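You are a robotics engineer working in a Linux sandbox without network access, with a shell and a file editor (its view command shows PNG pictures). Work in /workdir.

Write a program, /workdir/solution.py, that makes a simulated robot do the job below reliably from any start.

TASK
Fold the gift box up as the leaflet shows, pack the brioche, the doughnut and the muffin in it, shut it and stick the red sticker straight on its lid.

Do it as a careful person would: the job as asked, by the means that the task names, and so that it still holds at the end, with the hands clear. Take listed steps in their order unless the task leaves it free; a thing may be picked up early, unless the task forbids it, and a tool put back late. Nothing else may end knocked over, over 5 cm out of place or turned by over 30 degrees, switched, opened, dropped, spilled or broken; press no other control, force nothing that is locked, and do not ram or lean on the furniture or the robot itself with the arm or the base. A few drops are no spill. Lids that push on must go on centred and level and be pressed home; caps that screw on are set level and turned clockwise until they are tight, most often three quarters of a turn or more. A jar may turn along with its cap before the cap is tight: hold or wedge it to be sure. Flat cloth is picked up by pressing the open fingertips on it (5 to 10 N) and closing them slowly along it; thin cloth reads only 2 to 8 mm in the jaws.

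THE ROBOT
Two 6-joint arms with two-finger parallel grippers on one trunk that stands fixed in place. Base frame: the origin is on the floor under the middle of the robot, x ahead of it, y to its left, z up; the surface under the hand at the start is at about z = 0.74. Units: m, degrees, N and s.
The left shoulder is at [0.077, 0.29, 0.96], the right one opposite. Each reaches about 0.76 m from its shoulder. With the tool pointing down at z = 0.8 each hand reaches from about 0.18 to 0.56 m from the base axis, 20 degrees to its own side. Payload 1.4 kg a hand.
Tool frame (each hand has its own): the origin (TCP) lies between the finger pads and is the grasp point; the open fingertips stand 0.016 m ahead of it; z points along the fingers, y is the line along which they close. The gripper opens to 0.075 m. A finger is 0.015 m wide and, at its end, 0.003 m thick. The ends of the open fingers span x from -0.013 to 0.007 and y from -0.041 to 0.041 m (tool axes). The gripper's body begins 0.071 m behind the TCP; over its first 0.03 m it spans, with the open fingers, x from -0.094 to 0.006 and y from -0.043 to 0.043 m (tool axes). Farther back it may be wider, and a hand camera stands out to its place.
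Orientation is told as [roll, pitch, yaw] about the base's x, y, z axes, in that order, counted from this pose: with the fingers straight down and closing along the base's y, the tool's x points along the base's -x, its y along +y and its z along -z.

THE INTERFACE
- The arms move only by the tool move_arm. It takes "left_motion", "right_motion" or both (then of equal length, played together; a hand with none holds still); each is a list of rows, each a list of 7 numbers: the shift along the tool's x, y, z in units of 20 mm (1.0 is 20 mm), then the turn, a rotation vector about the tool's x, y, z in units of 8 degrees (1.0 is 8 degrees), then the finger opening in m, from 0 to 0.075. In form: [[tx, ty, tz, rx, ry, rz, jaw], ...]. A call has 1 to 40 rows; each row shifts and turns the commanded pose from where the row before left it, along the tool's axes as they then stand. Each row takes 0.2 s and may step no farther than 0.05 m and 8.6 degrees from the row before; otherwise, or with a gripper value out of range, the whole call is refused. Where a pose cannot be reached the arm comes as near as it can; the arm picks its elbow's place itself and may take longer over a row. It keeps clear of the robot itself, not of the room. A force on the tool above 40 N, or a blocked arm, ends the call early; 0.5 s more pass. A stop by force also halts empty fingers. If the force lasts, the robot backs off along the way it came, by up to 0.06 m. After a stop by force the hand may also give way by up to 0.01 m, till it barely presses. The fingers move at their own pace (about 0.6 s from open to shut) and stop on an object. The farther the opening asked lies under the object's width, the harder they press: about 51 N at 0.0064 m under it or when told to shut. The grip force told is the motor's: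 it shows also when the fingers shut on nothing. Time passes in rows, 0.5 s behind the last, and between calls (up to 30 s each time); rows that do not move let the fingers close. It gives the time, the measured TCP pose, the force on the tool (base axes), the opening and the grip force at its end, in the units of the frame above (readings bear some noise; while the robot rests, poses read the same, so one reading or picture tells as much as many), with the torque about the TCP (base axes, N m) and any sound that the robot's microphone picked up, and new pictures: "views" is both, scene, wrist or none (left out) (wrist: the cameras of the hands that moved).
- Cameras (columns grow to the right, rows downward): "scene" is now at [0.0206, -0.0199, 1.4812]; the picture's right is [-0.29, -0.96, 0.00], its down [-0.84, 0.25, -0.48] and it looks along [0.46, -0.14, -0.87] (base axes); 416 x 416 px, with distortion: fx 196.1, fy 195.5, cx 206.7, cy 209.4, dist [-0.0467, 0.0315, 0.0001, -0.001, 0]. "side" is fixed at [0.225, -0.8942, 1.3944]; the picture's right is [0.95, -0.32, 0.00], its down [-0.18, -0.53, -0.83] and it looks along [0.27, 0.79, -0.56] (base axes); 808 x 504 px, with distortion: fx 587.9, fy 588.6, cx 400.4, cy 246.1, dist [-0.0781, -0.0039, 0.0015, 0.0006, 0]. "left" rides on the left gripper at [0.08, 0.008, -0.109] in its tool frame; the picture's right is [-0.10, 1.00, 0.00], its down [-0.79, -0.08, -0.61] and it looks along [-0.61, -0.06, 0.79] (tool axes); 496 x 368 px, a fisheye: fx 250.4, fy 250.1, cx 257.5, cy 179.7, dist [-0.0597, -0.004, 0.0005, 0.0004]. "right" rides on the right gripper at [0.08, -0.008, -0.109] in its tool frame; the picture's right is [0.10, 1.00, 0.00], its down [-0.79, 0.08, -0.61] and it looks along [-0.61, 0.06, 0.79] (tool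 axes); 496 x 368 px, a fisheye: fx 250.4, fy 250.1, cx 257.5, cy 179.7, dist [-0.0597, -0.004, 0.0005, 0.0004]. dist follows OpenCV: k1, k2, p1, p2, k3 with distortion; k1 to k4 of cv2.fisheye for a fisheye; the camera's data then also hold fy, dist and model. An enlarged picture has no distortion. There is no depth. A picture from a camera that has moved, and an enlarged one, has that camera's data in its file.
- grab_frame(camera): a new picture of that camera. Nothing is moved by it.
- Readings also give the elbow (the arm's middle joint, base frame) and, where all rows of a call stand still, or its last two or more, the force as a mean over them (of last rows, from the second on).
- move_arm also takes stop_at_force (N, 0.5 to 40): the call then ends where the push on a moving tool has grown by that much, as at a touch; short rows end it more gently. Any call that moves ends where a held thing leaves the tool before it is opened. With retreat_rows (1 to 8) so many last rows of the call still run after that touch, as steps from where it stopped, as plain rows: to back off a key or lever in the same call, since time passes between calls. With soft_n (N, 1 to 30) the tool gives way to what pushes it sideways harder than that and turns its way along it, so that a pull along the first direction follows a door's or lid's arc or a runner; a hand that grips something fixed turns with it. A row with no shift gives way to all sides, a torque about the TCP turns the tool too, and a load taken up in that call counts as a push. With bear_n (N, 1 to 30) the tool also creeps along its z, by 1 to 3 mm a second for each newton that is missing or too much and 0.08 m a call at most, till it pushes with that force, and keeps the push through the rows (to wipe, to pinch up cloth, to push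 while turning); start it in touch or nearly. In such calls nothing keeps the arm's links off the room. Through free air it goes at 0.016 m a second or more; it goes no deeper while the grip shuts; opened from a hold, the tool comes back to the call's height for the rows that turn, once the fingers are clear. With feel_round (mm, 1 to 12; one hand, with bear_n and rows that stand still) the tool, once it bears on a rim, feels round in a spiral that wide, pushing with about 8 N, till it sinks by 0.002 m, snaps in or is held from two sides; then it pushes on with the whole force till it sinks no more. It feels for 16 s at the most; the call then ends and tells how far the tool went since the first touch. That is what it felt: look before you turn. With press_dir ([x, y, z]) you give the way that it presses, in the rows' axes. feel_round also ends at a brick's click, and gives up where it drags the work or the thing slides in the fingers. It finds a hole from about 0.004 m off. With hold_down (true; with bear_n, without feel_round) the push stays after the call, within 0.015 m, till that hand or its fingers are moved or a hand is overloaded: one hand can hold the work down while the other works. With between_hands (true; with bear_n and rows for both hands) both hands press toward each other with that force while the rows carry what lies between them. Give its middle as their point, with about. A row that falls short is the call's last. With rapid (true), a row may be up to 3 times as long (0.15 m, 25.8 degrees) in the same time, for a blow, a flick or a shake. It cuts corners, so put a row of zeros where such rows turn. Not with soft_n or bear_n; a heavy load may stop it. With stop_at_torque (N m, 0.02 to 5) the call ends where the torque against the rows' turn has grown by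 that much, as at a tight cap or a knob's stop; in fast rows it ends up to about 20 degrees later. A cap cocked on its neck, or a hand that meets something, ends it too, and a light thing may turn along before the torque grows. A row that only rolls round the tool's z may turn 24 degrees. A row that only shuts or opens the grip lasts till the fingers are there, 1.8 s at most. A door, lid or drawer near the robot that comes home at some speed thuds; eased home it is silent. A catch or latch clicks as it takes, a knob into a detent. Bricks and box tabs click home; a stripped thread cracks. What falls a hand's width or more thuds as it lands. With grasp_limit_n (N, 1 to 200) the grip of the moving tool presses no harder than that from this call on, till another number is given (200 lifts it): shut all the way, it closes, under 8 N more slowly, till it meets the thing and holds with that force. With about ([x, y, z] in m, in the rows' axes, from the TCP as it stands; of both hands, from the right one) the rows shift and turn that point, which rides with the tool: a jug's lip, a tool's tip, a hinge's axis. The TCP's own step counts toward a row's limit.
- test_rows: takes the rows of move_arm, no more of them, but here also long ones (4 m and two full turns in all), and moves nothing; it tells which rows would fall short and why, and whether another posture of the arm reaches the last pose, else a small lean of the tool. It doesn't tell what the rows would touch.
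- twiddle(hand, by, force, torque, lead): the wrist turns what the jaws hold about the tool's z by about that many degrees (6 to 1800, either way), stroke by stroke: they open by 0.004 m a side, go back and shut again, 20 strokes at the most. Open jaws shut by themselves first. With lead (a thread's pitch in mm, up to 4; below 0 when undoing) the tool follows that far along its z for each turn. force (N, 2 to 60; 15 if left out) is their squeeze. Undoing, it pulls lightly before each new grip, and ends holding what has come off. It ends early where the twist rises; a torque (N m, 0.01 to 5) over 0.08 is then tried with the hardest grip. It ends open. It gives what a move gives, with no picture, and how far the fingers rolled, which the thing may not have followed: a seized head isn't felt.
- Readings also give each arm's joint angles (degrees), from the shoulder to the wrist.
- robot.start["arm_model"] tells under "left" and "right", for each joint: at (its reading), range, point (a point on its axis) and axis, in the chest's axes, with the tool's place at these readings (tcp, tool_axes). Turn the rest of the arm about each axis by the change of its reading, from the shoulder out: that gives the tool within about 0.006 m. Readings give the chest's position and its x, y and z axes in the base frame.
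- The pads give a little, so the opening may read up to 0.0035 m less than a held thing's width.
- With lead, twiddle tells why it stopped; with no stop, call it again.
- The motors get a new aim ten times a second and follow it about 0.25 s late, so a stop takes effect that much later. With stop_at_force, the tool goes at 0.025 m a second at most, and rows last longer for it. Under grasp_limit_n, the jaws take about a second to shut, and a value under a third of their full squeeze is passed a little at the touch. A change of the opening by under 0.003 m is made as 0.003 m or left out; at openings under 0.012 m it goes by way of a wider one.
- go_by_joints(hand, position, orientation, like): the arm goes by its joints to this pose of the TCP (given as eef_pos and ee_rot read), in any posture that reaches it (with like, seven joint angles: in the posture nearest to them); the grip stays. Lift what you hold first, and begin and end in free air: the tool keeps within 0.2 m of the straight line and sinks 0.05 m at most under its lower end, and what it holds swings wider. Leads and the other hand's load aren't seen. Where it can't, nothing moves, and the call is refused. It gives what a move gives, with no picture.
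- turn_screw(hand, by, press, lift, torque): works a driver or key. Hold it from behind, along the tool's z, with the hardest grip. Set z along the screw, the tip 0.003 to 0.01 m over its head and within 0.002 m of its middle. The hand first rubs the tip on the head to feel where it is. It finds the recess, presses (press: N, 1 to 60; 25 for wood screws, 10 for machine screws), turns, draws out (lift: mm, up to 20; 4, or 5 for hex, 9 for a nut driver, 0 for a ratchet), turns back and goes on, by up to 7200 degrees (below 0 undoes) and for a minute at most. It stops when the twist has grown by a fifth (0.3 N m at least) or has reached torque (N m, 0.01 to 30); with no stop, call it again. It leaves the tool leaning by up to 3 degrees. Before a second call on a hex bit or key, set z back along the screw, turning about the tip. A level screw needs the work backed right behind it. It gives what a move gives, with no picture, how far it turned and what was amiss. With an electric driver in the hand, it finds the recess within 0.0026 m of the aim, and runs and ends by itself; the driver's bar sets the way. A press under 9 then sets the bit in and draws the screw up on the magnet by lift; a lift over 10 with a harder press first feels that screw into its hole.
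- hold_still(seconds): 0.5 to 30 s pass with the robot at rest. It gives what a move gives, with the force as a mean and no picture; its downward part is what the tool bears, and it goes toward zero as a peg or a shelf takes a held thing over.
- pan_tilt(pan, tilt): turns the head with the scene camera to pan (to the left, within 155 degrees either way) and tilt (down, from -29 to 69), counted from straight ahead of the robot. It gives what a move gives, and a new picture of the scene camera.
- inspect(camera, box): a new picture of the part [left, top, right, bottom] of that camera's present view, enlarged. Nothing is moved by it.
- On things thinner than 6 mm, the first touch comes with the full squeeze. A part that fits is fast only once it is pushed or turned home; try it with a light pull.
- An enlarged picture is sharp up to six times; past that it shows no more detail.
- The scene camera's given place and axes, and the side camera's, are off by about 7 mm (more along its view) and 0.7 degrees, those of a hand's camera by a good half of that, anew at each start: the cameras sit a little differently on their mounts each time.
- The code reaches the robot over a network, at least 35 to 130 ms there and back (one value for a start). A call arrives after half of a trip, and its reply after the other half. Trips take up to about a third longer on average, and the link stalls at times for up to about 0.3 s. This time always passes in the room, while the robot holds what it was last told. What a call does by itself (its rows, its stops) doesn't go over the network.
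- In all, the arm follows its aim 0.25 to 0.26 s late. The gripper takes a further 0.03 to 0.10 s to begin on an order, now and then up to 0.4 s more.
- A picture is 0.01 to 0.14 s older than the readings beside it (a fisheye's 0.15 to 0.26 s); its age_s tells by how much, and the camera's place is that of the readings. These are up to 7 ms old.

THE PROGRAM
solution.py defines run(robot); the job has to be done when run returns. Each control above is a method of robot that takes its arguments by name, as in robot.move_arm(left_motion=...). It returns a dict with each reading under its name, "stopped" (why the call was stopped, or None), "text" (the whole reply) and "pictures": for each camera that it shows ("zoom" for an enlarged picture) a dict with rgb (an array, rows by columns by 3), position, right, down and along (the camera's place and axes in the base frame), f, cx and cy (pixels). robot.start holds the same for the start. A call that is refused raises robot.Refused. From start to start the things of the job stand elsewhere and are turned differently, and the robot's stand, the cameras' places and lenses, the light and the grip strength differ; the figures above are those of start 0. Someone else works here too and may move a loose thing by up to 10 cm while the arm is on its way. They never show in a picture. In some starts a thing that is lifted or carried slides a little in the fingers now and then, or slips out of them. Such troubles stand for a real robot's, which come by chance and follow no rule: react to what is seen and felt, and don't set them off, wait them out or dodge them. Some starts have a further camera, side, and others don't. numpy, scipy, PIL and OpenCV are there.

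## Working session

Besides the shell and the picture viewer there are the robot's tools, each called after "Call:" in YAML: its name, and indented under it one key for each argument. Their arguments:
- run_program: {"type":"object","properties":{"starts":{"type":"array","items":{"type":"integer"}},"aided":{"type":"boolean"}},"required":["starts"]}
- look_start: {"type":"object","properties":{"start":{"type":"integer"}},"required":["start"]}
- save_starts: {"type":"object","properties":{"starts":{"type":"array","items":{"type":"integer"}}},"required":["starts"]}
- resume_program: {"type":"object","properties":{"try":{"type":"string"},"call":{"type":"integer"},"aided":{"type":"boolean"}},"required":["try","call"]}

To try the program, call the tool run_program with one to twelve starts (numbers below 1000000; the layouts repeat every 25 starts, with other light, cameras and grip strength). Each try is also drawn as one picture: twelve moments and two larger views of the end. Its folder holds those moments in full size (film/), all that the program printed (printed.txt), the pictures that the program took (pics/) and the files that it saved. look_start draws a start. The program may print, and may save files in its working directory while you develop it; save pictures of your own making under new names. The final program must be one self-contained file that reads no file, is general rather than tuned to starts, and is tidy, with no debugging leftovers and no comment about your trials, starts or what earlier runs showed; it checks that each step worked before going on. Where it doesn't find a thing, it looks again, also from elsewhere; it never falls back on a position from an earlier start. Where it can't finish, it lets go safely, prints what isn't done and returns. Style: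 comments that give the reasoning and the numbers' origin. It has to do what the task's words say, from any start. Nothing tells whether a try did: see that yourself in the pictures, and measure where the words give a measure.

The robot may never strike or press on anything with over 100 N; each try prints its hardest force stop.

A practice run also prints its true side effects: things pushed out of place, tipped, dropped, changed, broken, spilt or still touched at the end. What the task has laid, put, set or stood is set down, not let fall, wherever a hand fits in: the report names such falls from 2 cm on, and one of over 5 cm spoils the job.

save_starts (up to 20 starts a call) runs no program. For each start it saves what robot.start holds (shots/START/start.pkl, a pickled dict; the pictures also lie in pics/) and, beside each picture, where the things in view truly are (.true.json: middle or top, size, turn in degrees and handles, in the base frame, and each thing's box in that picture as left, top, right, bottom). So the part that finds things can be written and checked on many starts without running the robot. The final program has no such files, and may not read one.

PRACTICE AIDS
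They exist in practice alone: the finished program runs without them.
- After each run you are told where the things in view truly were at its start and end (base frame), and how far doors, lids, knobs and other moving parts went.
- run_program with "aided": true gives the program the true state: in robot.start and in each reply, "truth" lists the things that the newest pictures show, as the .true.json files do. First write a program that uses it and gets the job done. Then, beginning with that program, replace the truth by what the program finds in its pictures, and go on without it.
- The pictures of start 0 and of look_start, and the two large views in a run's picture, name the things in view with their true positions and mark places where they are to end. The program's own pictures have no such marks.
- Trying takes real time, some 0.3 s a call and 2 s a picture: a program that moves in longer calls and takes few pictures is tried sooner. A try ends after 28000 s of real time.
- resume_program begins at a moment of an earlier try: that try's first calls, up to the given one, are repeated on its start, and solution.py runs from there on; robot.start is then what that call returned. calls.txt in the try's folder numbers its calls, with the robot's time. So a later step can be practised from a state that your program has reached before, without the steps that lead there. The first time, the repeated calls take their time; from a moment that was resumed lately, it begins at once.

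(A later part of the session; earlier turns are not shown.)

Call:
run_program:
  starts: [26,31,32,33,38,40,30,36,37,44,45,49]
  aided: true

```text
start 26: the program ran to its end; ended at 54 s after 62 calls; force stops 0; side effects: none; picture: runs/084_start26/film.png
truly, at the start (base frame, m): gift box middle [0.389, -0.061, 0.741], turned -171.0 degrees; brioche middle [0.245, 0.195, 0.757]; gift box inside top [0.39, -0.065, 0.742], turned -171.0 degrees; doughnut middle [0.336, 0.196, 0.758]; muffin middle [0.425, 0.192, 0.758]; red sticker middle [0.218, -0.483, 0.815], turned -98.0 degrees; label feeder middle [0.265, -0.49, 0.777], turned -98.0 degrees; gift box front wall middle [0.377, 0.018, 0.741], turned to -0.0 degrees (shut 90.0, open 0.0); gift box right front ear middle [0.243, -0.003, 0.741], turned to 0.0 degrees (shut 90.0, open 0.0); gift box right outer wall middle [0.247, -0.082, 0.741], turned to -0.0 degrees (shut 90.0, open 0.0); gift box left front ear middle [0.512, 0.037, 0.741], turned to -0.0 degrees (shut 90.0, open 0.0); gift box right wall top middle [0.217, -0.086, 0.741], turned to 0.0 degrees (shut 90.0, open 0.0); gift box right inner wall middle [0.187, -0.091, 0.741], turned to 0.0 degrees (shut 90.0, open 0.0); cocoa bun packet middle [0.305, -0.74, 0.819], turned -90.0 degrees; gift box left outer wall middle [0.532, -0.039, 0.741], turned to 0.0 degrees (shut 90.0, open 0.0); gift box back wall middle [0.401, -0.14, 0.741], turned to -0.0 degrees (shut 90.0, open 0.0)
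truly, at the end (base frame, m): gift box middle [0.389, -0.061, 0.741], turned -171.0 degrees; brioche middle [0.245, 0.195, 0.757]; gift box inside top [0.39, -0.065, 0.742], turned -171.0 degrees; doughnut middle [0.336, 0.196, 0.758]; muffin middle [0.425, 0.192, 0.758]; red sticker middle [0.218, -0.483, 0.815], turned -98.0 degrees; label feeder middle [0.265, -0.49, 0.777], turned -98.0 degrees; gift box right lid wing middle [0.286, -0.238, 0.741], turned to 0.0 degrees (shut 90.0, open 0.0); gift box tuck flap middle [0.424, -0.293, 0.741], turned to -0.0 degrees (shut 90.0, open 0.0); gift box lid middle [0.413, -0.218, 0.741], turned to 0.0 degrees (shut 90.0, open 0.0); gift box right back ear middle [0.266, -0.158, 0.741], turned to 0.0 degrees (shut 90.0, open 0.0); cocoa bun packet middle [0.305, -0.74, 0.819], turned -90.0 degrees; sugared bun packet middle [0.395, -0.74, 0.819], turned -85.0 degrees; gift box back wall middle [0.401, -0.14, 0.741], turned to -0.0 degrees (shut 90.0, open 0.0); scrap tray middle [0.42, 0.72, 0.755], turned -90.0 degrees; gift box right wall top middle [0.217, -0.086, 0.741], turned to 0.0 degrees (shut 90.0, open 0.0)
truly, parts that move: gift box front wall turns from 90 (shut) to 0 (open) degrees: -0 at the start, -0 to -0 on the way, -0 at the end; gift box right front ear turns from 90 (shut) to 0 (open) degrees: 0 at the start, 0 to 0 on the way, 0 at the end; gift box right outer wall turns from 90 (shut) to 0 (open) degrees: -0 at the start, -0 to -0 on the way, -0 at the end; gift box left front ear turns from 90 (shut) to 0 (open) degrees: -0 at the start, -0 to -0 on the way, -0 at the end; gift box right wall top turns from 90 (shut) to 0 (open) degrees: 0 at the start, 0 to 0 on the way, 0 at the end; gift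 box right inner wall turns from 90 (shut) to 0 (open) degrees: 0 at the start, 0 to 0 on the way, 0 at the end; gift box left outer wall turns from 90 (shut) to 0 (open) degrees: 0 at the start, 0 to 0 on the way, 0 at the end; gift box back wall turns from 90 (shut) to 0 (open) degrees: -0 at the start, -0 to -0 on the way, -0 at the end

start 31: the program ran to its end; ended at 763 s after 512 calls; force stops 0; side effects: none; picture: runs/084_start31/film.png
truly, at the start (base frame, m): gift box middle [0.443, -0.08, 0.741], turned -80.0 degrees; brioche middle [0.345, 0.195, 0.757]; gift box inside top [0.447, -0.08, 0.742], turned -80.0 degrees; doughnut middle [0.436, 0.196, 0.758]; muffin middle [0.525, 0.192, 0.758]; red sticker middle [0.502, -0.349, 0.815], turned -129.0 degrees; gift box left inner wall middle [0.407, 0.121, 0.741], turned to 0.0 degrees (shut 90.0, open 0.0); gift box left wall top middle [0.412, 0.091, 0.741], turned to 0.0 degrees (shut 90.0, open 0.0); gift box left outer wall middle [0.418, 0.062, 0.741], turned to 0.0 degrees (shut 90.0, open 0.0); gift box left front ear middle [0.342, 0.04, 0.741], turned to -0.0 degrees (shut 90.0, open 0.0); cocoa bun packet middle [0.405, -0.74, 0.819], turned -90.0 degrees; gift box left back ear middle [0.496, 0.067, 0.741], turned to 0.0 degrees (shut 90.0, open 0.0); label feeder middle [0.539, -0.379, 0.777], turned -129.0 degrees; sugared bun packet middle [0.495, -0.74, 0.819], turned -85.0 degrees; green label clip middle [0.31, -0.795, 0.777], turned -90.0 degrees; gift box left lid wing middle [0.578, 0.074, 0.741], turned to 0.0 degrees (shut 90.0, open 0.0)
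truly, at the end (base frame, m): gift box middle [0.395, 0.137, 0.741], turned -74.0 degrees; brioche middle [0.409, 0.067, 0.759]; gift box inside top [0.399, 0.138, 0.742], turned -74.0 degrees; doughnut middle [0.388, 0.123, 0.76]; muffin middle [0.525, 0.193, 0.758]; red sticker middle [0.502, -0.349, 0.815], turned -129.0 degrees; gift box left lid wing middle [0.41, 0.275, 0.849], turned to 1.2 degrees (shut 90.0, open 0.0); gift box left wall top middle [0.363, 0.247, 0.797], turned to 86.8 degrees (shut 90.0, open 0.0); gift box left outer wall middle [0.363, 0.249, 0.769], turned to 89.5 degrees (shut 90.0, open 0.0); gift box left front ear middle [0.335, 0.238, 0.767], turned to 89.5 degrees (shut 90.0, open 0.0); gift box left inner wall middle [0.364, 0.244, 0.77], turned to 92.5 degrees (shut 90.0, open 0.0); gift box left back ear middle [0.392, 0.255, 0.768], turned to 89.5 degrees (shut 90.0, open 0.0); gift box tuck flap middle [0.446, 0.152, 0.924], turned to 0.2 degrees (shut 90.0, open 0.0); label feeder middle [0.539, -0.379, 0.777], turned -129.0 degrees; gift box lid middle [0.445, 0.152, 0.848], turned to 0.5 degrees (shut 90.0, open 0.0); gift box front wall middle [0.345, 0.123, 0.769], turned to 90.1 degrees (shut 90.0, open 0.0)
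truly, parts that move: gift box left inner wall turns from 90 (shut) to 0 (open) degrees: 0 at the start, 0 to 105.6 on the way, 92.5 at the end; gift box left wall top turns from 90 (shut) to 0 (open) degrees: 0 at the start, -0.1 to 92.5 on the way, 86.8 at the end; gift box left outer wall turns from 90 (shut) to 0 (open) degrees: 0 at the start, 0 to 90.8 on the way, 89.5 at the end; gift box left front ear turns from 90 (shut) to 0 (open) degrees: -0 at the start, -0 to 159.9 on the way, 89.5 at the end; gift box left back ear turns from 90 (shut) to 0 (open) degrees: 0 at the start, 0 to 154.9 on the way, 89.5 at the end; gift box left lid wing turns from 90 (shut) to 0 (open) degrees: 0 at the start, 0 to 1.4 on the way, 1.2 at the end; gift box right inner wall turns from 90 (shut) to 0 (open) degrees: 0 at the start, 0 to 108 on the way, 92.7 at the end; gift box right front ear turns from 90 (shut) to 0 (open) degrees: -0 at the start, -1.6 to 163.3 on the way, 89.5 at the end

start 32: the program ran to its end; ended at 979 s after 640 calls; force stops 0; side effects: none; picture: runs/084_start32/film.png
truly, at the start (base frame, m): gift box middle [0.316, -0.031, 0.741], turned -139.0 degrees; brioche middle [0.245, 0.195, 0.757]; gift box inside top [0.318, -0.034, 0.742], turned -139.0 degrees; doughnut middle [0.336, 0.196, 0.758]; muffin middle [0.425, 0.192, 0.758]; red sticker middle [0.429, -0.406, 0.815], turned -129.0 degrees; gift box left front ear middle [0.366, 0.117, 0.741], turned to -0.0 degrees (shut 90.0, open 0.0); label feeder middle [0.466, -0.437, 0.777], turned -129.0 degrees; gift box front wall middle [0.263, 0.029, 0.741], turned to 0.0 degrees (shut 90.0, open 0.0); gift box left outer wall middle [0.424, 0.064, 0.741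], turned to 0.0 degrees (shut 90.0, open 0.0); gift box left wall top middle [0.447, 0.084, 0.741], turned to 0.0 degrees (shut 90.0, open 0.0); gift box left inner wall middle [0.469, 0.103, 0.741], turned to 0.0 degrees (shut 90.0, open 0.0); gift box right lid wing middle [0.325, -0.236, 0.741], turned to 0.0 degrees (shut 90.0, open 0.0); gift box left back ear middle [0.47, 0.0, 0.741], turned to 0.0 degrees (shut 90.0, open 0.0); cocoa bun packet middle [0.305, -0.74, 0.819], turned -90.0 degrees; gift box back wall middle [0.368, -0.091, 0.741], turned to -0.0 degrees (shut 90.0, open 0.0)
truly, at the end (base frame, m): gift box middle [0.351, -0.018, 0.741], turned -96.0 degrees; brioche middle [0.343, -0.087, 0.759]; gift box inside top [0.355, -0.018, 0.742], turned -96.0 degrees; doughnut middle [0.345, -0.026, 0.76]; muffin middle [0.351, 0.033, 0.76]; red sticker middle [0.35, -0.018, 0.796], turned -95.0 degrees; label feeder middle [0.466, -0.437, 0.777], turned -129.0 degrees; gift box right wall top middle [0.34, -0.131, 0.797], turned to 89.4 degrees (shut 90.0, open 0.0); gift box right outer wall middle [0.34, -0.133, 0.769], turned to 89.5 degrees (shut 90.0, open 0.0); gift box right front ear middle [0.311, -0.128, 0.768], turned to 89.5 degrees (shut 90.0, open 0.0); gift box right inner wall middle [0.34, -0.129, 0.77], turned to 90.6 degrees (shut 90.0, open 0.0); gift box right lid wing middle [0.34, -0.123, 0.774], turned to 95.2 degrees (shut 90.0, open 0.0); gift box right back ear middle [0.369, -0.134, 0.767], turned to 89.5 degrees (shut 90.0, open 0.0); cocoa bun packet middle [0.305, -0.74, 0.819], turned -90.0 degrees; gift box left wall top middle [0.363, 0.095, 0.797], turned to 91.5 degrees (shut 90.0, open 0.0); gift box left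 front ear middle [0.333, 0.098, 0.768], turned to 89.5 degrees (shut 90.0, open 0.0)
truly, parts that move: gift box left front ear turns from 90 (shut) to 0 (open) degrees: -0 at the start, -0.9 to 163.3 on the way, 89.5 at the end; gift box front wall turns from 90 (shut) to 0 (open) degrees: 0 at the start, 0 to 130.6 on the way, 89.3 at the end; gift box left outer wall turns from 90 (shut) to 0 (open) degrees: 0 at the start, -4.3 to 90.7 on the way, 89.5 at the end; gift box left wall top turns from 90 (shut) to 0 (open) degrees: 0 at the start, -0.1 to 96.1 on the way, 91.5 at the end; gift box left inner wall turns from 90 (shut) to 0 (open) degrees: 0 at the start, 0 to 108.1 on the way, 87.9 at the end; gift box right lid wing turns from 90 (shut) to 0 (open) degrees: 0 at the start, 0 to 172 on the way, 95.2 at the end; gift box left back ear turns from 90 (shut) to 0 (open) degrees: 0 at the start, -3.2 to 151.9 on the way, 89.5 at the end; gift box back wall turns from 90 (shut) to 0 (open) degrees: -0 at the start, -0.1 to 142.8 on the way, 91.1 at the end

start 33: the program ran to its end; ended at 1219 s after 815 calls; force stops 1, the hardest at 40 N; side effects: none; picture: runs/084_start33/film.png
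truly, at the start (base frame, m): gift box middle [0.447, -0.003, 0.741], turned -161.0 degrees; brioche middle [0.295, 0.245, 0.757]; gift box inside top [0.449, -0.007, 0.742], turned -161.0 degrees; doughnut middle [0.386, 0.246, 0.758]; muffin middle [0.475, 0.242, 0.758]; red sticker middle [0.474, -0.385, 0.815], turned -127.0 degrees; cocoa bun packet middle [0.355, -0.69, 0.819], turned -90.0 degrees; label feeder middle [0.512, -0.414, 0.777], turned -127.0 degrees; sugared bun packet middle [0.445, -0.69, 0.819], turned -85.0 degrees; gift box right front ear middle [0.293, 0.027, 0.741], turned to -0.0 degrees (shut 90.0, open 0.0); gift box front wall middle [0.421, 0.072, 0.741], turned to 0.0 degrees (shut 90.0, open 0.0); gift box right outer wall middle [0.311, -0.05, 0.741], turned to 0.0 degrees (shut 90.0, open 0.0); golden bun packet middle [0.535, -0.69, 0.819], turned -87.0 degrees; gift box right wall top middle [0.282, -0.06, 0.741], turned to 0.0 degrees (shut 90.0, open 0.0); green label clip middle [0.26, -0.745, 0.777], turned -90.0 degrees; gift box right inner wall middle [0.254, -0.07, 0.741], turned to 0.0 degrees (shut 90.0, open 0.0)
truly, at the end (base frame, m): gift box middle [0.359, 0.018, 0.741], turned -91.0 degrees; brioche middle [0.351, -0.054, 0.759]; gift box inside top [0.363, 0.018, 0.742], turned -91.0 degrees; doughnut middle [0.36, 0.003, 0.76]; muffin middle [0.363, 0.063, 0.76]; red sticker middle [0.357, 0.019, 0.796], turned -90.0 degrees; label feeder middle [0.512, -0.414, 0.777], turned -127.0 degrees; cocoa bun packet middle [0.355, -0.69, 0.819], turned -90.0 degrees; gift box left wall top middle [0.36, 0.132, 0.797], turned to 88.7 degrees (shut 90.0, open 0.0); gift box left front ear middle [0.33, 0.132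, 0.768], turned to 89.5 degrees (shut 90.0, open 0.0); gift box left outer wall middle [0.36, 0.134, 0.769], turned to 89.5 degrees (shut 90.0, open 0.0); gift box left inner wall middle [0.36, 0.129, 0.77], turned to 90.8 degrees (shut 90.0, open 0.0); gift box left lid wing middle [0.359, 0.124, 0.774], turned to 94.7 degrees (shut 90.0, open 0.0); sugared bun packet middle [0.445, -0.69, 0.819], turned -85.0 degrees; gift box left back ear middle [0.389, 0.131, 0.767], turned to 89.5 degrees (shut 90.0, open 0.0); green label clip middle [0.26, -0.745, 0.777], turned -90.0 degrees
truly, parts that move: gift box right front ear turns from 90 (shut) to 0 (open) degrees: -0 at the start, -1.8 to 157.5 on the way, 89.5 at the end; gift box front wall turns from 90 (shut) to 0 (open) degrees: 0 at the start, -0.4 to 137.9 on the way, 89.3 at the end; gift box right outer wall turns from 90 (shut) to 0 (open) degrees: 0 at the start, -5.2 to 90.5 on the way, 89.5 at the end; gift box right wall top turns from 90 (shut) to 0 (open) degrees: 0 at the start, -0.1 to 103.7 on the way, 92 at the end; gift box right inner wall turns from 90 (shut) to 0 (open) degrees: 0 at the start, -0.1 to 102.1 on the way, 87.9 at the end; gift box right lid wing turns from 90 (shut) to 0 (open) degrees: 0 at the start, 0 to 172 on the way, 94.9 at the end; gift box tuck flap turns from 90 (shut) to 0 (open) degrees: -0 at the start, -1.3 to 129.8 on the way, 88.4 at the end; gift box right back ear turns from 90 (shut) to 0 (open) degrees: 0 at the start, -1.6 to 165.5 on the way, 89.5 at the end

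start 38: the program ran to its end; ended at 1044 s after 704 calls; force stops 0; side effects: none; picture: runs/084_start38/film.png
truly, at the start (base frame, m): gift box middle [0.405, -0.119, 0.741], turned -118.0 degrees; brioche middle [0.345, 0.245, 0.757]; gift box inside top [0.408, -0.121, 0.742], turned -118.0 degrees; doughnut middle [0.436, 0.246, 0.758]; muffin middle [0.525, 0.242, 0.758]; red sticker middle [0.328, -0.447, 0.815], turned -60.0 degrees; label feeder middle [0.37, -0.424, 0.777], turned -60.0 degrees; gift box left front ear middle [0.399, 0.038, 0.741], turned to -0.0 degrees (shut 90.0, open 0.0); gift box right inner wall middle [0.309, -0.299, 0.741], turned to 0.0 degrees (shut 90.0, open 0.0); gift box left wall top middle [0.486, 0.035, 0.741], turned to 0.0 degrees (shut 90.0, open 0.0); gift box left outer wall middle [0.472, 0.008, 0.741], turned to 0.0 degrees (shut 90.0, open 0.0); gift box left inner wall middle [0.5, 0.061, 0.741], turned to 0.0 degrees (shut 90.0, open 0.0); gift box front wall middle [0.334, -0.081, 0.741], turned to 0.0 degrees (shut 90.0, open 0.0); gift box right wall top middle [0.323, -0.273, 0.741], turned to 0.0 degrees (shut 90.0, open 0.0); cocoa bun packet middle [0.405, -0.69, 0.819], turned -90.0 degrees; gift box right outer wall middle [0.337, -0.246, 0.741], turned to 0.0 degrees (shut 90.0, open 0.0)
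truly, at the end (base frame, m): gift box middle [0.312, 0.075, 0.741], turned -62.0 degrees; brioche middle [0.347, 0.017, 0.759]; gift box inside top [0.316, 0.077, 0.742], turned -62.0 degrees; doughnut middle [0.325, 0.069, 0.76]; muffin middle [0.286, 0.116, 0.76]; red sticker middle [0.315, 0.073, 0.796], turned -60.0 degrees; label feeder middle [0.37, -0.424, 0.777], turned -60.0 degrees; gift box left wall top middle [0.259, 0.176, 0.797], turned to 87.2 degrees (shut 90.0, open 0.0); gift box left back ear middle [0.284, 0.189, 0.767], turned to 89.5 degrees (shut 90.0, open 0.0); gift box left outer wall middle [0.258, 0.178, 0.769], turned to 89.5 degrees (shut 90.0, open 0.0); gift box left inner wall middle [0.26, 0.173, 0.77], turned to 92.3 degrees (shut 90.0, open 0.0); gift box left lid wing middle [0.262, 0.168, 0.774], turned to 94.6 degrees (shut 90.0, open 0.0); gift box left front ear middle [0.233, 0.162, 0.768], turned to 89.5 degrees (shut 90.0, open 0.0); cocoa bun packet middle [0.405, -0.69, 0.819], turned -90.0 degrees; green label clip middle [0.31, -0.745, 0.777], turned -90.0 degrees; gift box back wall middle [0.358, 0.099, 0.769], turned to 91.1 degrees (shut 90.0, open 0.0)
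truly, parts that move: gift box left front ear turns from 90 (shut) to 0 (open) degrees: -0 at the start, -2.2 to 160.8 on the way, 89.5 at the end; gift box right inner wall turns from 90 (shut) to 0 (open) degrees: 0 at the start, 0 to 106.3 on the way, 89.1 at the end; gift box left wall top turns from 90 (shut) to 0 (open) degrees: 0 at the start, -0.2 to 97.7 on the way, 87.2 at the end; gift box left outer wall turns from 90 (shut) to 0 (open) degrees: 0 at the start, -2.1 to 90.7 on the way, 89.5 at the end; gift box left inner wall turns from 90 (shut) to 0 (open) degrees: 0 at the start, -0.1 to 108.5 on the way, 92.3 at the end; gift box front wall turns from 90 (shut) to 0 (open) degrees: 0 at the start, 0 to 137.3 on the way, 89.3 at the end; gift box right wall top turns from 90 (shut) to 0 (open) degrees: 0 at the start, 0 to 103.7 on the way, 90.5 at the end; gift box right outer wall turns from 90 (shut) to 0 (open) degrees: 0 at the start, 0 to 90.5 on the way, 89.5 at the end

start 40: the program ran to its end; ended at 124 s after 91 calls; force stops 1, the hardest at 40 N; side effects: none; picture: runs/084_start40/film.png
truly, at the start (base frame, m): gift box middle [0.464, -0.205, 0.741], turned -120.0 degrees; brioche middle [0.395, 0.145, 0.757]; gift box inside top [0.467, -0.207, 0.742], turned -120.0 degrees; doughnut middle [0.486, 0.146, 0.758]; muffin middle [0.575, 0.142, 0.758]; red sticker middle [0.352, -0.507, 0.815], turned -78.0 degrees; gift box right front ear middle [0.327, -0.283, 0.741], turned to -0.0 degrees (shut 90.0, open 0.0); gift box right outer wall middle [0.391, -0.329, 0.741], turned to 0.0 degrees (shut 90.0, open 0.0); gift box front wall middle [0.395, -0.164, 0.741], turned to 0.0 degrees (shut 90.0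, open 0.0); gift box right wall top middle [0.376, -0.355, 0.741], turned to 0.0 degrees (shut 90.0, open 0.0); gift box right inner wall middle [0.361, -0.381, 0.741], turned to 0.0 degrees (shut 90.0, open 0.0); gift box right back ear middle [0.463, -0.362, 0.741], turned to 0.0 degrees (shut 90.0, open 0.0); gift box left front ear middle [0.465, -0.048, 0.741], turned to -0.0 degrees (shut 90.0, open 0.0); gift box back wall middle [0.533, -0.245, 0.741], turned to -0.0 degrees (shut 90.0, open 0.0); label feeder middle [0.399, -0.497, 0.777], turned -78.0 degrees; gift box right lid wing middle [0.537, -0.396, 0.741], turned to 0.0 degrees (shut 90.0, open 0.0)
truly, at the end (base frame, m): gift box middle [0.473, -0.217, 0.741], turned -128.0 degrees; brioche middle [0.395, 0.145, 0.757]; gift box inside top [0.476, -0.219, 0.742], turned -128.0 degrees; doughnut middle [0.486, 0.146, 0.758]; muffin middle [0.575, 0.142, 0.758]; red sticker middle [0.352, -0.507, 0.815], turned -78.0 degrees; label feeder middle [0.399, -0.497, 0.777], turned -78.0 degrees; gift box right inner wall middle [0.347, -0.378, 0.741], turned to -0.0 degrees (shut 90.0, open 0.0); gift box right wall top middle [0.366, -0.354, 0.741], turned to -0.0 degrees (shut 90.0, open 0.0); gift box right front ear middle [0.329, -0.277, 0.752], turned to 0.0 degrees (shut 90.0, open 0.0); gift box right outer wall middle [0.384, -0.33, 0.741], turned to 0.0 degrees (shut 90.0, open 0.0); gift box right back ear middle [0.451, -0.372, 0.741], turned to 0.0 degrees (shut 90.0, open 0.0); gift box right lid wing middle [0.52, -0.416, 0.741], turned to 0.0 degrees (shut 90.0, open 0.0); gift box front wall middle [0.412, -0.169, 0.753], turned to 24.8 degrees (shut 90.0, open 0.0); gift box back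 wall middle [0.536, -0.266, 0.741], turned to -0.0 degrees (shut 90.0, open 0.0); gift box lid middle [0.598, -0.314, 0.741], turned to 0.0 degrees (shut 90.0, open 0.0)
truly, parts that move: gift box right front ear turns from 90 (shut) to 0 (open) degrees: -0 at the start, -0 to -0 on the way, 0 at the end; gift box right outer wall turns from 90 (shut) to 0 (open) degrees: 0 at the start, 0 to 0 on the way, 0 at the end; gift box front wall turns from 90 (shut) to 0 (open) degrees: 0 at the start, 0 to 50 on the way, 24.8 at the end; gift box right wall top turns from 90 (shut) to 0 (open) degrees: 0 at the start, 0 to 0 on the way, -0 at the end; gift box right inner wall turns from 90 (shut) to 0 (open) degrees: 0 at the start, 0 to 0 on the way, -0 at the end; gift box right back ear turns from 90 (shut) to 0 (open) degrees: 0 at the start, 0 to 0 on the way, 0 at the end; gift box left front ear turns from 90 (shut) to 0 (open) degrees: -0 at the start, -0 to -0 on the way, 0 at the end; gift box back wall turns from 90 (shut) to 0 (open) degrees: -0 at the start, -0 to -0 on the way, -0 at the end

start 30: the program ran to its end; ended at 635 s after 415 calls; force stops 0; side effects: none; picture: runs/084_start30/film.png
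truly, at the start (base frame, m): gift box middle [0.292, -0.029, 0.741], turned -114.0 degrees; brioche middle [0.245, 0.295, 0.757]; gift box inside top [0.296, -0.03, 0.742], turned -114.0 degrees; doughnut middle [0.336, 0.296, 0.758]; muffin middle [0.425, 0.292, 0.758]; red sticker middle [0.399, -0.402, 0.815], turned -66.0 degrees; label feeder middle [0.443, -0.383, 0.777], turned -66.0 degrees; sugared bun packet middle [0.395, -0.64, 0.819], turned -85.0 degrees; cocoa bun packet middle [0.305, -0.64, 0.819], turned -90.0 degrees; golden bun packet middle [0.485, -0.64, 0.819], turned -87.0 degrees; gift box left front ear middle [0.275, 0.128, 0.741], turned to -0.0 degrees (shut 90.0, open 0.0); gift box left wall top middle [0.362, 0.131, 0.741], turned to 0.0 degrees (shut 90.0, open 0.0); gift box left inner wall middle [0.374, 0.158, 0.741], turned to 0.0 degrees (shut 90.0, open 0.0); gift box left outer wall middle [0.35, 0.103, 0.741], turned to 0.0 degrees (shut 90.0, open 0.0); gift box left back ear middle [0.419, 0.065, 0.741], turned to 0.0 degrees (shut 90.0, open 0.0); gift box front wall middle [0.219, 0.003, 0.741], turned to 0.0 degrees (shut 90.0, open 0.0)
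truly, at the end (base frame, m): gift box middle [0.317, 0.101, 0.741], turned -90.0 degrees; brioche middle [0.414, 0.371, 0.757]; gift box inside top [0.321, 0.101, 0.742], turned -90.0 degrees; doughnut middle [0.521, 0.368, 0.758]; muffin middle [0.648, 0.363, 0.758]; red sticker middle [0.399, -0.402, 0.815], turned -66.0 degrees; label feeder middle [0.443, -0.383, 0.777], turned -66.0 degrees; gift box left inner wall middle [0.316, 0.305, 0.741], turned to 0.0 degrees (shut 90.0, open 0.0); gift box left lid wing middle [0.403, 0.23, 0.844], turned to 1.2 degrees (shut 90.0, open 0.0); gift box left wall top middle [0.316, 0.276, 0.741], turned to 0.2 degrees (shut 90.0, open 0.0); gift box left front ear middle [0.246, 0.237, 0.76], turned to -0.9 degrees (shut 90.0, open 0.0); cocoa bun packet middle [0.305, -0.64, 0.819], turned -90.0 degrees; gift box left outer wall middle [0.317, 0.245, 0.741], turned to 0.2 degrees (shut 90.0, open 0.0); gift box left back ear middle [0.377, 0.238, 0.766], turned to 0.2 degrees (shut 90.0, open 0.0); sugared bun packet middle [0.395, -0.64, 0.819], turned -85.0 degrees; green label clip middle [0.21, -0.695, 0.777], turned -90.0 degrees
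truly, parts that move: gift box left front ear turns from 90 (shut) to 0 (open) degrees: -0 at the start, -4.3 to -0 on the way, -0.9 at the end; gift box left wall top turns from 90 (shut) to 0 (open) degrees: 0 at the start, 0 to 0.2 on the way, 0.2 at the end; gift box left inner wall turns from 90 (shut) to 0 (open) degrees: 0 at the start, 0 to 0.1 on the way, 0 at the end; gift box left outer wall turns from 90 (shut) to 0 (open) degrees: 0 at the start, 0 to 1.5 on the way, 0.2 at the end; gift box left back ear turns from 90 (shut) to 0 (open) degrees: 0 at the start, 0 to 1.5 on the way, 0.2 at the end; gift box front wall turns from 90 (shut) to 0 (open) degrees: 0 at the start, 0 to 139.8 on the way, 47 at the end; gift box right lid wing turns from 90 (shut) to 0 (open) degrees: 0 at the start, 0 to 3 on the way, 1.2 at the end; gift box right back ear turns from 90 (shut) to 0 (open) degrees: 0 at the start, -3.5 to 0.7 on the way, 0.2 at the end

start 36: the program ran to its end; ended at 1036 s after 713 calls; force stops 0; side effects: none; picture: runs/084_start36/film.png
truly, at the start (base frame, m): gift box middle [0.482, -0.107, 0.741], turned -91.0 degrees; brioche middle [0.395, 0.195, 0.757]; gift box inside top [0.486, -0.107, 0.742], turned -91.0 degrees; doughnut middle [0.486, 0.196, 0.758]; muffin middle [0.575, 0.192, 0.758]; red sticker middle [0.468, -0.466, 0.815], turned -123.0 degrees; gift box left front ear middle [0.406, 0.03, 0.741], turned to -0.0 degrees (shut 90.0, open 0.0); label feeder middle [0.508, -0.492, 0.777], turned -123.0 degrees; gift box left inner wall middle [0.485, 0.097, 0.741], turned to 0.0 degrees (shut 90.0, open 0.0); gift box left wall top middle [0.484, 0.068, 0.741], turned to 0.0 degrees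 (shut 90.0, open 0.0); gift box left outer wall middle [0.484, 0.037, 0.741], turned to 0.0 degrees (shut 90.0, open 0.0); cocoa bun packet middle [0.455, -0.74, 0.819], turned -90.0 degrees; green label clip middle [0.36, -0.795, 0.777], turned -90.0 degrees; gift box front wall middle [0.402, -0.106, 0.741], turned to 0.0 degrees (shut 90.0, open 0.0); gift box left back ear middle [0.562, 0.028, 0.741], turned to 0.0 degrees (shut 90.0, open 0.0); sugared bun packet middle [0.545, -0.74, 0.819], turned -85.0 degrees
truly, at the end (base frame, m): gift box middle [0.398, -0.075, 0.741], turned -98.0 degrees; brioche middle [0.388, -0.153, 0.759]; doughnut middle [0.396, -0.092, 0.76]; muffin middle [0.407, -0.036, 0.76]; red sticker middle [0.4, -0.08, 0.796], turned -98.0 degrees; gift box right wall top middle [0.383, -0.188, 0.797], turned to 87.5 degrees (shut 90.0, open 0.0); label feeder middle [0.508, -0.492, 0.777], turned -123.0 degrees; gift box right front ear middle [0.353, -0.184, 0.768], turned to 89.5 degrees (shut 90.0, open 0.0); gift box right outer wall middle [0.382, -0.19, 0.769], turned to 89.5 degrees (shut 90.0, open 0.0); gift box right inner wall middle [0.383, -0.185, 0.77], turned to 91.8 degrees (shut 90.0, open 0.0); gift box right lid wing middle [0.384, -0.18, 0.774], turned to 95.2 degrees (shut 90.0, open 0.0); cocoa bun packet middle [0.455, -0.74, 0.819], turned -90.0 degrees; gift box lid middle [0.399, -0.075, 0.795], turned to 91.5 degrees (shut 90.0, open 0.0); gift box front wall middle [0.347, -0.068, 0.769], turned to 89.4 degrees (shut 90.0, open 0.0); gift box tuck flap middle [0.349, -0.068, 0.768], turned to 88.1 degrees (shut 90.0, open 0.0); gift box left wall top middle [0.414, 0.037, 0.797], turned to 88.8 degrees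 (shut 90.0, open 0.0)
truly, parts that move: gift box left front ear turns from 90 (shut) to 0 (open) degrees: -0 at the start, -1.3 to 156.3 on the way, 89.5 at the end; gift box left inner wall turns from 90 (shut) to 0 (open) degrees: 0 at the start, 0 to 102.9 on the way, 91 at the end; gift box left wall top turns from 90 (shut) to 0 (open) degrees: 0 at the start, -0.1 to 103.5 on the way, 88.8 at the end; gift box left outer wall turns from 90 (shut) to 0 (open) degrees: 0 at the start, -4.5 to 90.5 on the way, 89.5 at the end; gift box front wall turns from 90 (shut) to 0 (open) degrees: 0 at the start, 0 to 135.8 on the way, 89.4 at the end; gift box left back ear turns from 90 (shut) to 0 (open) degrees: 0 at the start, -2.9 to 170.5 on the way, 89.5 at the end; gift box right inner wall turns from 90 (shut) to 0 (open) degrees: 0 at the start, 0 to 108.4 on the way, 91.8 at the end; gift box right wall top turns from 90 (shut) to 0 (open) degrees: 0 at the start, -0.1 to 94.4 on the way, 87.5 at the end

start 37: the program ran to its end; ended at 1254 s after 864 calls; force stops 0; side effects: none; picture: runs/084_start37/film.png
truly, at the start (base frame, m): gift box middle [0.288, -0.14, 0.741], turned -78.0 degrees; brioche middle [0.245, 0.145, 0.757]; gift box inside top [0.292, -0.139, 0.742], turned -78.0 degrees; doughnut middle [0.336, 0.146, 0.758]; muffin middle [0.425, 0.142, 0.758]; red sticker middle [0.374, -0.492, 0.815], turned -103.0 degrees; gift box left wall top middle [0.251, 0.031, 0.741], turned to 0.0 degrees (shut 90.0, open 0.0); gift box left outer wall middle [0.257, 0.001, 0.741], turned to 0.0 degrees (shut 90.0, open 0.0); gift box left inner wall middle [0.244, 0.06, 0.741], turned to 0.0 degrees (shut 90.0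, open 0.0); gift box left back ear middle [0.335, 0.01, 0.741], turned to 0.0 degrees (shut 90.0, open 0.0); gift box left front ear middle [0.182, -0.023, 0.741], turned to -0.0 degrees (shut 90.0, open 0.0); gift box left lid wing middle [0.417, 0.02, 0.741], turned to 0.0 degrees (shut 90.0, open 0.0); gift box right outer wall middle [0.319, -0.28, 0.741], turned to 0.0 degrees (shut 90.0, open 0.0); gift box back wall middle [0.366, -0.123, 0.741], turned to -0.0 degrees (shut 90.0, open 0.0); gift box right back ear middle [0.394, -0.256, 0.741], turned to 0.0 degrees (shut 90.0, open 0.0); gift box right wall top middle [0.325, -0.31, 0.741], turned to 0.0 degrees (shut 90.0, open 0.0)
truly, at the end (base frame, m): gift box middle [0.44, -0.006, 0.741], turned -80.0 degrees; brioche middle [0.636, 0.162, 0.757]; gift box inside top [0.444, -0.005, 0.742], turned -80.0 degrees; doughnut middle [0.453, -0.01, 0.757]; muffin middle [0.452, -0.073, 0.76]; red sticker middle [0.374, -0.492, 0.815], turned -103.0 degrees; label feeder middle [0.421, -0.502, 0.777], turned -103.0 degrees; scrap tray middle [0.42, 0.67, 0.755], turned -90.0 degrees; gift box left lid wing middle [0.469, 0.13, 0.849], turned to 1.0 degrees (shut 90.0, open 0.0); gift box right wall top middle [0.459, -0.118, 0.797], turned to 91.3 degrees (shut 90.0, open 0.0); gift box right front ear middle [0.43, -0.123, 0.767], turned to 89.5 degrees (shut 90.0, open 0.0); gift box right lid wing middle [0.513, -0.123, 0.849], turned to 1.1 degrees (shut 90.0, open 0.0); gift box left wall top middle [0.42, 0.106, 0.797], turned to 88.3 degrees (shut 90.0, open 0.0); gift box right outer wall middle [0.46, -0.12, 0.769], turned to 89.6 degrees (shut 90.0, open 0.0); gift box left front ear middle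 [0.391, 0.101, 0.767], turned to 89.5 degrees (shut 90.0, open 0.0); gift box left outer wall middle [0.42, 0.109, 0.769], turned to 89.5 degrees (shut 90.0, open 0.0)
truly, parts that move: gift box left wall top turns from 90 (shut) to 0 (open) degrees: 0 at the start, 0 to 98.2 on the way, 88.3 at the end; gift box left outer wall turns from 90 (shut) to 0 (open) degrees: 0 at the start, 0 to 90.5 on the way, 89.5 at the end; gift box left inner wall turns from 90 (shut) to 0 (open) degrees: 0 at the start, 0 to 108.6 on the way, 91.7 at the end; gift box left back ear turns from 90 (shut) to 0 (open) degrees: 0 at the start, 0 to 156.1 on the way, 89.5 at the end; gift box left front ear turns from 90 (shut) to 0 (open) degrees: -0 at the start, -0 to 161.1 on the way, 89.5 at the end; gift box left lid wing turns from 90 (shut) to 0 (open) degrees: 0 at the start, 0 to 1.1 on the way, 1 at the end; gift box right outer wall turns from 90 (shut) to 0 (open) degrees: 0 at the start, -4.2 to 90.5 on the way, 89.6 at the end; gift box back wall turns from 90 (shut) to 0 (open) degrees: -0 at the start, -0 to 142.9 on the way, 89.4 at the end

start 44: the program ran to its end; ended at 949 s after 683 calls; force stops 1, the hardest at 40 N; side effects: none; picture: runs/084_start44/film.png
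truly, at the start (base frame, m): gift box middle [0.394, -0.132, 0.741], turned -24.0 degrees; brioche middle [0.295, 0.195, 0.757]; gift box inside top [0.395, -0.128, 0.742], turned -24.0 degrees; doughnut middle [0.386, 0.196, 0.758]; muffin middle [0.475, 0.192, 0.758]; red sticker middle [0.302, -0.383, 0.815], turned -71.0 degrees; gift box left lid wing middle [0.34, 0.066, 0.741], turned to 0.0 degrees (shut 90.0, open 0.0); gift box left front ear middle [0.238, -0.149, 0.741], turned to -0.0 degrees (shut 90.0, open 0.0); gift box front wall middle [0.362, -0.205, 0.741], turned to 0.0 degrees (shut 90.0, open 0.0); gift box left back ear middle [0.3, -0.006, 0.741], turned to 0.0 degrees (shut 90.0, open 0.0); gift box left outer wall middle [0.262, -0.074, 0.741], turned to -0.0 degrees (shut 90.0, open 0.0); gift box left wall top middle [0.234, -0.062, 0.741], turned to -0.0 degrees (shut 90.0, open 0.0); gift box left inner wall middle [0.207, -0.05, 0.741], turned to -0.0 degrees (shut 90.0, open 0.0); gift box lid middle [0.457, 0.014, 0.741], turned to -0.0 degrees (shut 90.0, open 0.0); label feeder middle [0.348, -0.367, 0.777], turned -71.0 degrees; gift box tuck flap middle [0.488, 0.083, 0.741], turned to -0.0 degrees (shut 90.0, open 0.0)
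truly, at the end (base frame, m): gift box middle [0.416, 0.132, 0.741], turned -80.0 degrees; brioche middle [0.267, 0.283, 0.762]; gift box inside top [0.42, 0.133, 0.742], turned -80.0 degrees; doughnut middle [0.558, 0.272, 0.758]; muffin middle [0.65, 0.267, 0.758]; red sticker middle [0.302, -0.383, 0.815], turned -71.0 degrees; label feeder middle [0.348, -0.367, 0.777], turned -71.0 degrees; gift box left lid wing middle [0.446, 0.268, 0.849], turned to 1.2 degrees (shut 90.0, open 0.0); gift box left wall top middle [0.396, 0.244, 0.797], turned to 89.2 degrees (shut 90.0, open 0.0); gift box left front ear middle [0.367, 0.239, 0.767], turned to 89.5 degrees (shut 90.0, open 0.0); gift box left outer wall middle [0.396, 0.246, 0.769], turned to 89.6 degrees (shut 90.0, open 0.0); gift box left inner wall middle [0.396, 0.242, 0.77], turned to 91.1 degrees (shut 90.0, open 0.0); gift box left back ear middle [0.425, 0.249, 0.768], turned to 89.7 degrees (shut 90.0, open 0.0); gift box tuck flap middle [0.471, 0.142, 0.924], turned to 0.1 degrees (shut 90.0, open 0.0); gift box lid middle [0.469, 0.141, 0.848], turned to -0.8 degrees (shut 90.0, open 0.0); gift box front wall middle [0.365, 0.123, 0.769], turned to 90.1 degrees (shut 90.0, open 0.0)
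truly, parts that move: gift box left lid wing turns from 90 (shut) to 0 (open) degrees: 0 at the start, 0 to 3 on the way, 1.2 at the end; gift box left front ear turns from 90 (shut) to 0 (open) degrees: -0 at the start, -1.6 to 152.2 on the way, 89.5 at the end; gift box front wall turns from 90 (shut) to 0 (open) degrees: 0 at the start, -0.8 to 136.3 on the way, 90.1 at the end; gift box left back ear turns from 90 (shut) to 0 (open) degrees: 0 at the start, -1.7 to 166 on the way, 89.7 at the end; gift box left outer wall turns from 90 (shut) to 0 (open) degrees: -0 at the start, -7.3 to 90.5 on the way, 89.6 at the end; gift box left wall top turns from 90 (shut) to 0 (open) degrees: -0 at the start, -0.1 to 103 on the way, 89.2 at the end; gift box left inner wall turns from 90 (shut) to 0 (open) degrees: -0 at the start, -0.1 to 105.7 on the way, 91.1 at the end; gift box lid turns from 90 (shut) to 0 (open) degrees: -0 at the start, -0.8 to 7.2 on the way, -0.8 at the end

start 45: the program ran to its end; ended at 1289 s after 801 calls; force stops 0; side effects: none; picture: runs/084_start45/film.png
truly, at the start (base frame, m): gift box middle [0.346, -0.069, 0.741], turned -39.0 degrees; brioche middle [0.295, 0.195, 0.757]; gift box inside top [0.349, -0.066, 0.742], turned -39.0 degrees; doughnut middle [0.386, 0.196, 0.758]; muffin middle [0.475, 0.192, 0.758]; red sticker middle [0.269, -0.365, 0.815], turned -73.0 degrees; gift box left back ear middle [0.29, 0.077, 0.741], turned to 0.0 degrees (shut 90.0, open 0.0); gift box left lid wing middle [0.348, 0.136, 0.741], turned to 0.0 degrees (shut 90.0, open 0.0); gift box left outer wall middle [0.235, 0.021, 0.741], turned to -0.0 degrees (shut 90.0, open 0.0); gift box left wall top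 middle [0.211, 0.04, 0.741], turned to -0.0 degrees (shut 90.0, open 0.0); gift box left inner wall middle [0.188, 0.059, 0.741], turned to -0.0 degrees (shut 90.0, open 0.0); gift box back wall middle [0.397, -0.007, 0.741], turned to -0.0 degrees (shut 90.0, open 0.0); gift box lid middle [0.447, 0.054, 0.741], turned to -0.0 degrees (shut 90.0, open 0.0); gift box front wall middle [0.296, -0.131, 0.741], turned to 0.0 degrees (shut 90.0, open 0.0); gift box tuck flap middle [0.494, 0.113, 0.741], turned to -0.0 degrees (shut 90.0, open 0.0); gift box left front ear middle [0.191, -0.044, 0.741], turned to -0.0 degrees (shut 90.0, open 0.0)
truly, at the end (base frame, m): gift box middle [0.317, 0.084, 0.741], turned -62.0 degrees; brioche middle [0.35, 0.012, 0.759]; gift box inside top [0.321, 0.086, 0.742], turned -62.0 degrees; doughnut middle [0.325, 0.069, 0.76]; muffin middle [0.29, 0.116, 0.76]; red sticker middle [0.315, 0.082, 0.796], turned -63.0 degrees; label feeder middle [0.314, -0.351, 0.777], turned -73.0 degrees; gift box left wall top middle [0.264, 0.184, 0.797], turned to 88.4 degrees (shut 90.0, open 0.0); gift box left back ear middle [0.289, 0.198, 0.767], turned to 89.5 degrees (shut 90.0, open 0.0); gift box left outer wall middle [0.263, 0.186, 0.769], turned to 89.5 degrees (shut 90.0, open 0.0); gift box left inner wall middle [0.265, 0.182, 0.77], turned to 90.9 degrees (shut 90.0, open 0.0); gift box left lid wing middle [0.267, 0.177, 0.774], turned to 96.2 degrees (shut 90.0, open 0.0); gift box left front ear middle [0.238, 0.17, 0.768], turned to 89.5 degrees (shut 90.0, open 0.0); cocoa bun packet middle [0.355, -0.74, 0.819], turned -90.0 degrees; gift box lid middle [0.317, 0.084, 0.795], turned to 91.5 degrees (shut 90.0, open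 0.0); gift box back wall middle [0.363, 0.108, 0.769], turned to 90.8 degrees (shut 90.0, open 0.0)
truly, parts that move: gift box left back ear turns from 90 (shut) to 0 (open) degrees: 0 at the start, -2.3 to 159.3 on the way, 89.5 at the end; gift box left lid wing turns from 90 (shut) to 0 (open) degrees: 0 at the start, 0 to 172 on the way, 96.2 at the end; gift box left outer wall turns from 90 (shut) to 0 (open) degrees: -0 at the start, -4.2 to 90.5 on the way, 89.5 at the end; gift box left wall top turns from 90 (shut) to 0 (open) degrees: -0 at the start, -0.4 to 103.7 on the way, 88.4 at the end; gift box left inner wall turns from 90 (shut) to 0 (open) degrees: -0 at the start, -0.3 to 102.8 on the way, 90.9 at the end; gift box back wall turns from 90 (shut) to 0 (open) degrees: -0 at the start, -0 to 142.2 on the way, 90.8 at the end; gift box lid turns from 90 (shut) to 0 (open) degrees: -0 at the start, -1.6 to 91.5 on the way, 91.5 at the end; gift box front wall turns from 90 (shut) to 0 (open) degrees: 0 at the start, 0 to 138 on the way, 89.4 at the end

start 49: the program ran to its end; ended at 2039 s after 1328 calls; force stops 0; side effects: none; picture: runs/084_start49/film.png
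truly, at the start (base frame, m): gift box middle [0.465, -0.012, 0.741], turned -96.0 degrees; brioche middle [0.445, 0.195, 0.757]; gift box inside top [0.469, -0.013, 0.742], turned -96.0 degrees; doughnut middle [0.536, 0.196, 0.758]; muffin middle [0.625, 0.192, 0.758]; red sticker middle [0.569, -0.365, 0.815], turned -104.0 degrees; gift box left front ear middle [0.4, 0.131, 0.741], turned to -0.0 degrees (shut 90.0, open 0.0); gift box left inner wall middle [0.485, 0.191, 0.741], turned to 0.0 degrees (shut 90.0, open 0.0); gift box left wall top middle [0.482, 0.161, 0.741], turned to 0.0 degrees (shut 90.0, open 0.0); gift box left outer wall middle [0.479, 0.131, 0.741], turned to 0.0 degrees (shut 90.0, open 0.0); gift box front wall middle [0.386, -0.005, 0.741], turned to 0.0 degrees (shut 90.0, open 0.0); gift box left back ear middle [0.556, 0.116, 0.741], turned to 0.0 degrees (shut 90.0, open 0.0); gift box back wall middle [0.545, -0.02, 0.741], turned to -0.0 degrees (shut 90.0, open 0.0); gift box left lid wing middle [0.637, 0.1, 0.741], turned to 0.0 degrees (shut 90.0, open 0.0); gift box right inner wall middle [0.445, -0.216, 0.741], turned to 0.0 degrees (shut 90.0, open 0.0); gift box right front ear middle [0.374, -0.14, 0.741], turned to -0.0 degrees (shut 90.0, open 0.0)
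truly, at the end (base frame, m): gift box middle [0.434, -0.132, 0.741], turned -81.0 degrees; brioche middle [0.456, -0.198, 0.753]; gift box inside top [0.438, -0.131, 0.742], turned -81.0 degrees; doughnut middle [0.443, -0.144, 0.756]; muffin middle [0.426, -0.086, 0.76]; red sticker middle [0.435, -0.138, 0.796], turned -80.0 degrees; gift box right wall top middle [0.452, -0.244, 0.797], turned to 91.4 degrees (shut 90.0, open 0.0); gift box right front ear middle [0.423, -0.249, 0.768], turned to 89.5 degrees (shut 90.0, open 0.0); gift box right outer wall middle [0.453, -0.246, 0.769], turned to 89.5 degrees (shut 90.0, open 0.0); gift box right lid wing middle [0.451, -0.236, 0.774], turned to 95.2 degrees (shut 90.0, open 0.0); gift box right inner wall middle [0.452, -0.241, 0.769], turned to 87.9 degrees (shut 90.0, open 0.0); gift box right back ear middle [0.481, -0.24, 0.767], turned to 89.5 degrees (shut 90.0, open 0.0); gift box front wall middle [0.383, -0.14, 0.769], turned to 89.4 degrees (shut 90.0, open 0.0); gift box tuck flap middle [0.385, -0.14, 0.768], turned to 88.0 degrees (shut 90.0, open 0.0); gift box lid middle [0.435, -0.132, 0.795], turned to 91.5 degrees (shut 90.0, open 0.0); label feeder middle [0.615, -0.377, 0.777], turned -104.0 degrees
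truly, parts that move: gift box left front ear turns from 90 (shut) to 0 (open) degrees: -0 at the start, -0.3 to 163.7 on the way, 89.5 at the end; gift box left inner wall turns from 90 (shut) to 0 (open) degrees: 0 at the start, -3.2 to 104.5 on the way, 91 at the end; gift box left wall top turns from 90 (shut) to 0 (open) degrees: 0 at the start, -2.7 to 103.7 on the way, 88.7 at the end; gift box left outer wall turns from 90 (shut) to 0 (open) degrees: 0 at the start, 0 to 90.5 on the way, 89.5 at the end; gift box front wall turns from 90 (shut) to 0 (open) degrees: 0 at the start, 0 to 137.7 on the way, 89.4 at the end; gift box left back ear turns from 90 (shut) to 0 (open) degrees: 0 at the start, 0 to 163.1 on the way, 89.5 at the end; gift box back wall turns from 90 (shut) to 0 (open) degrees: -0 at the start, -0.7 to 142.6 on the way, 90.9 at the end; gift box left lid wing turns from 90 (shut) to 0 (open) degrees: 0 at the start, 0 to 172 on the way, 94.7 at the end
```

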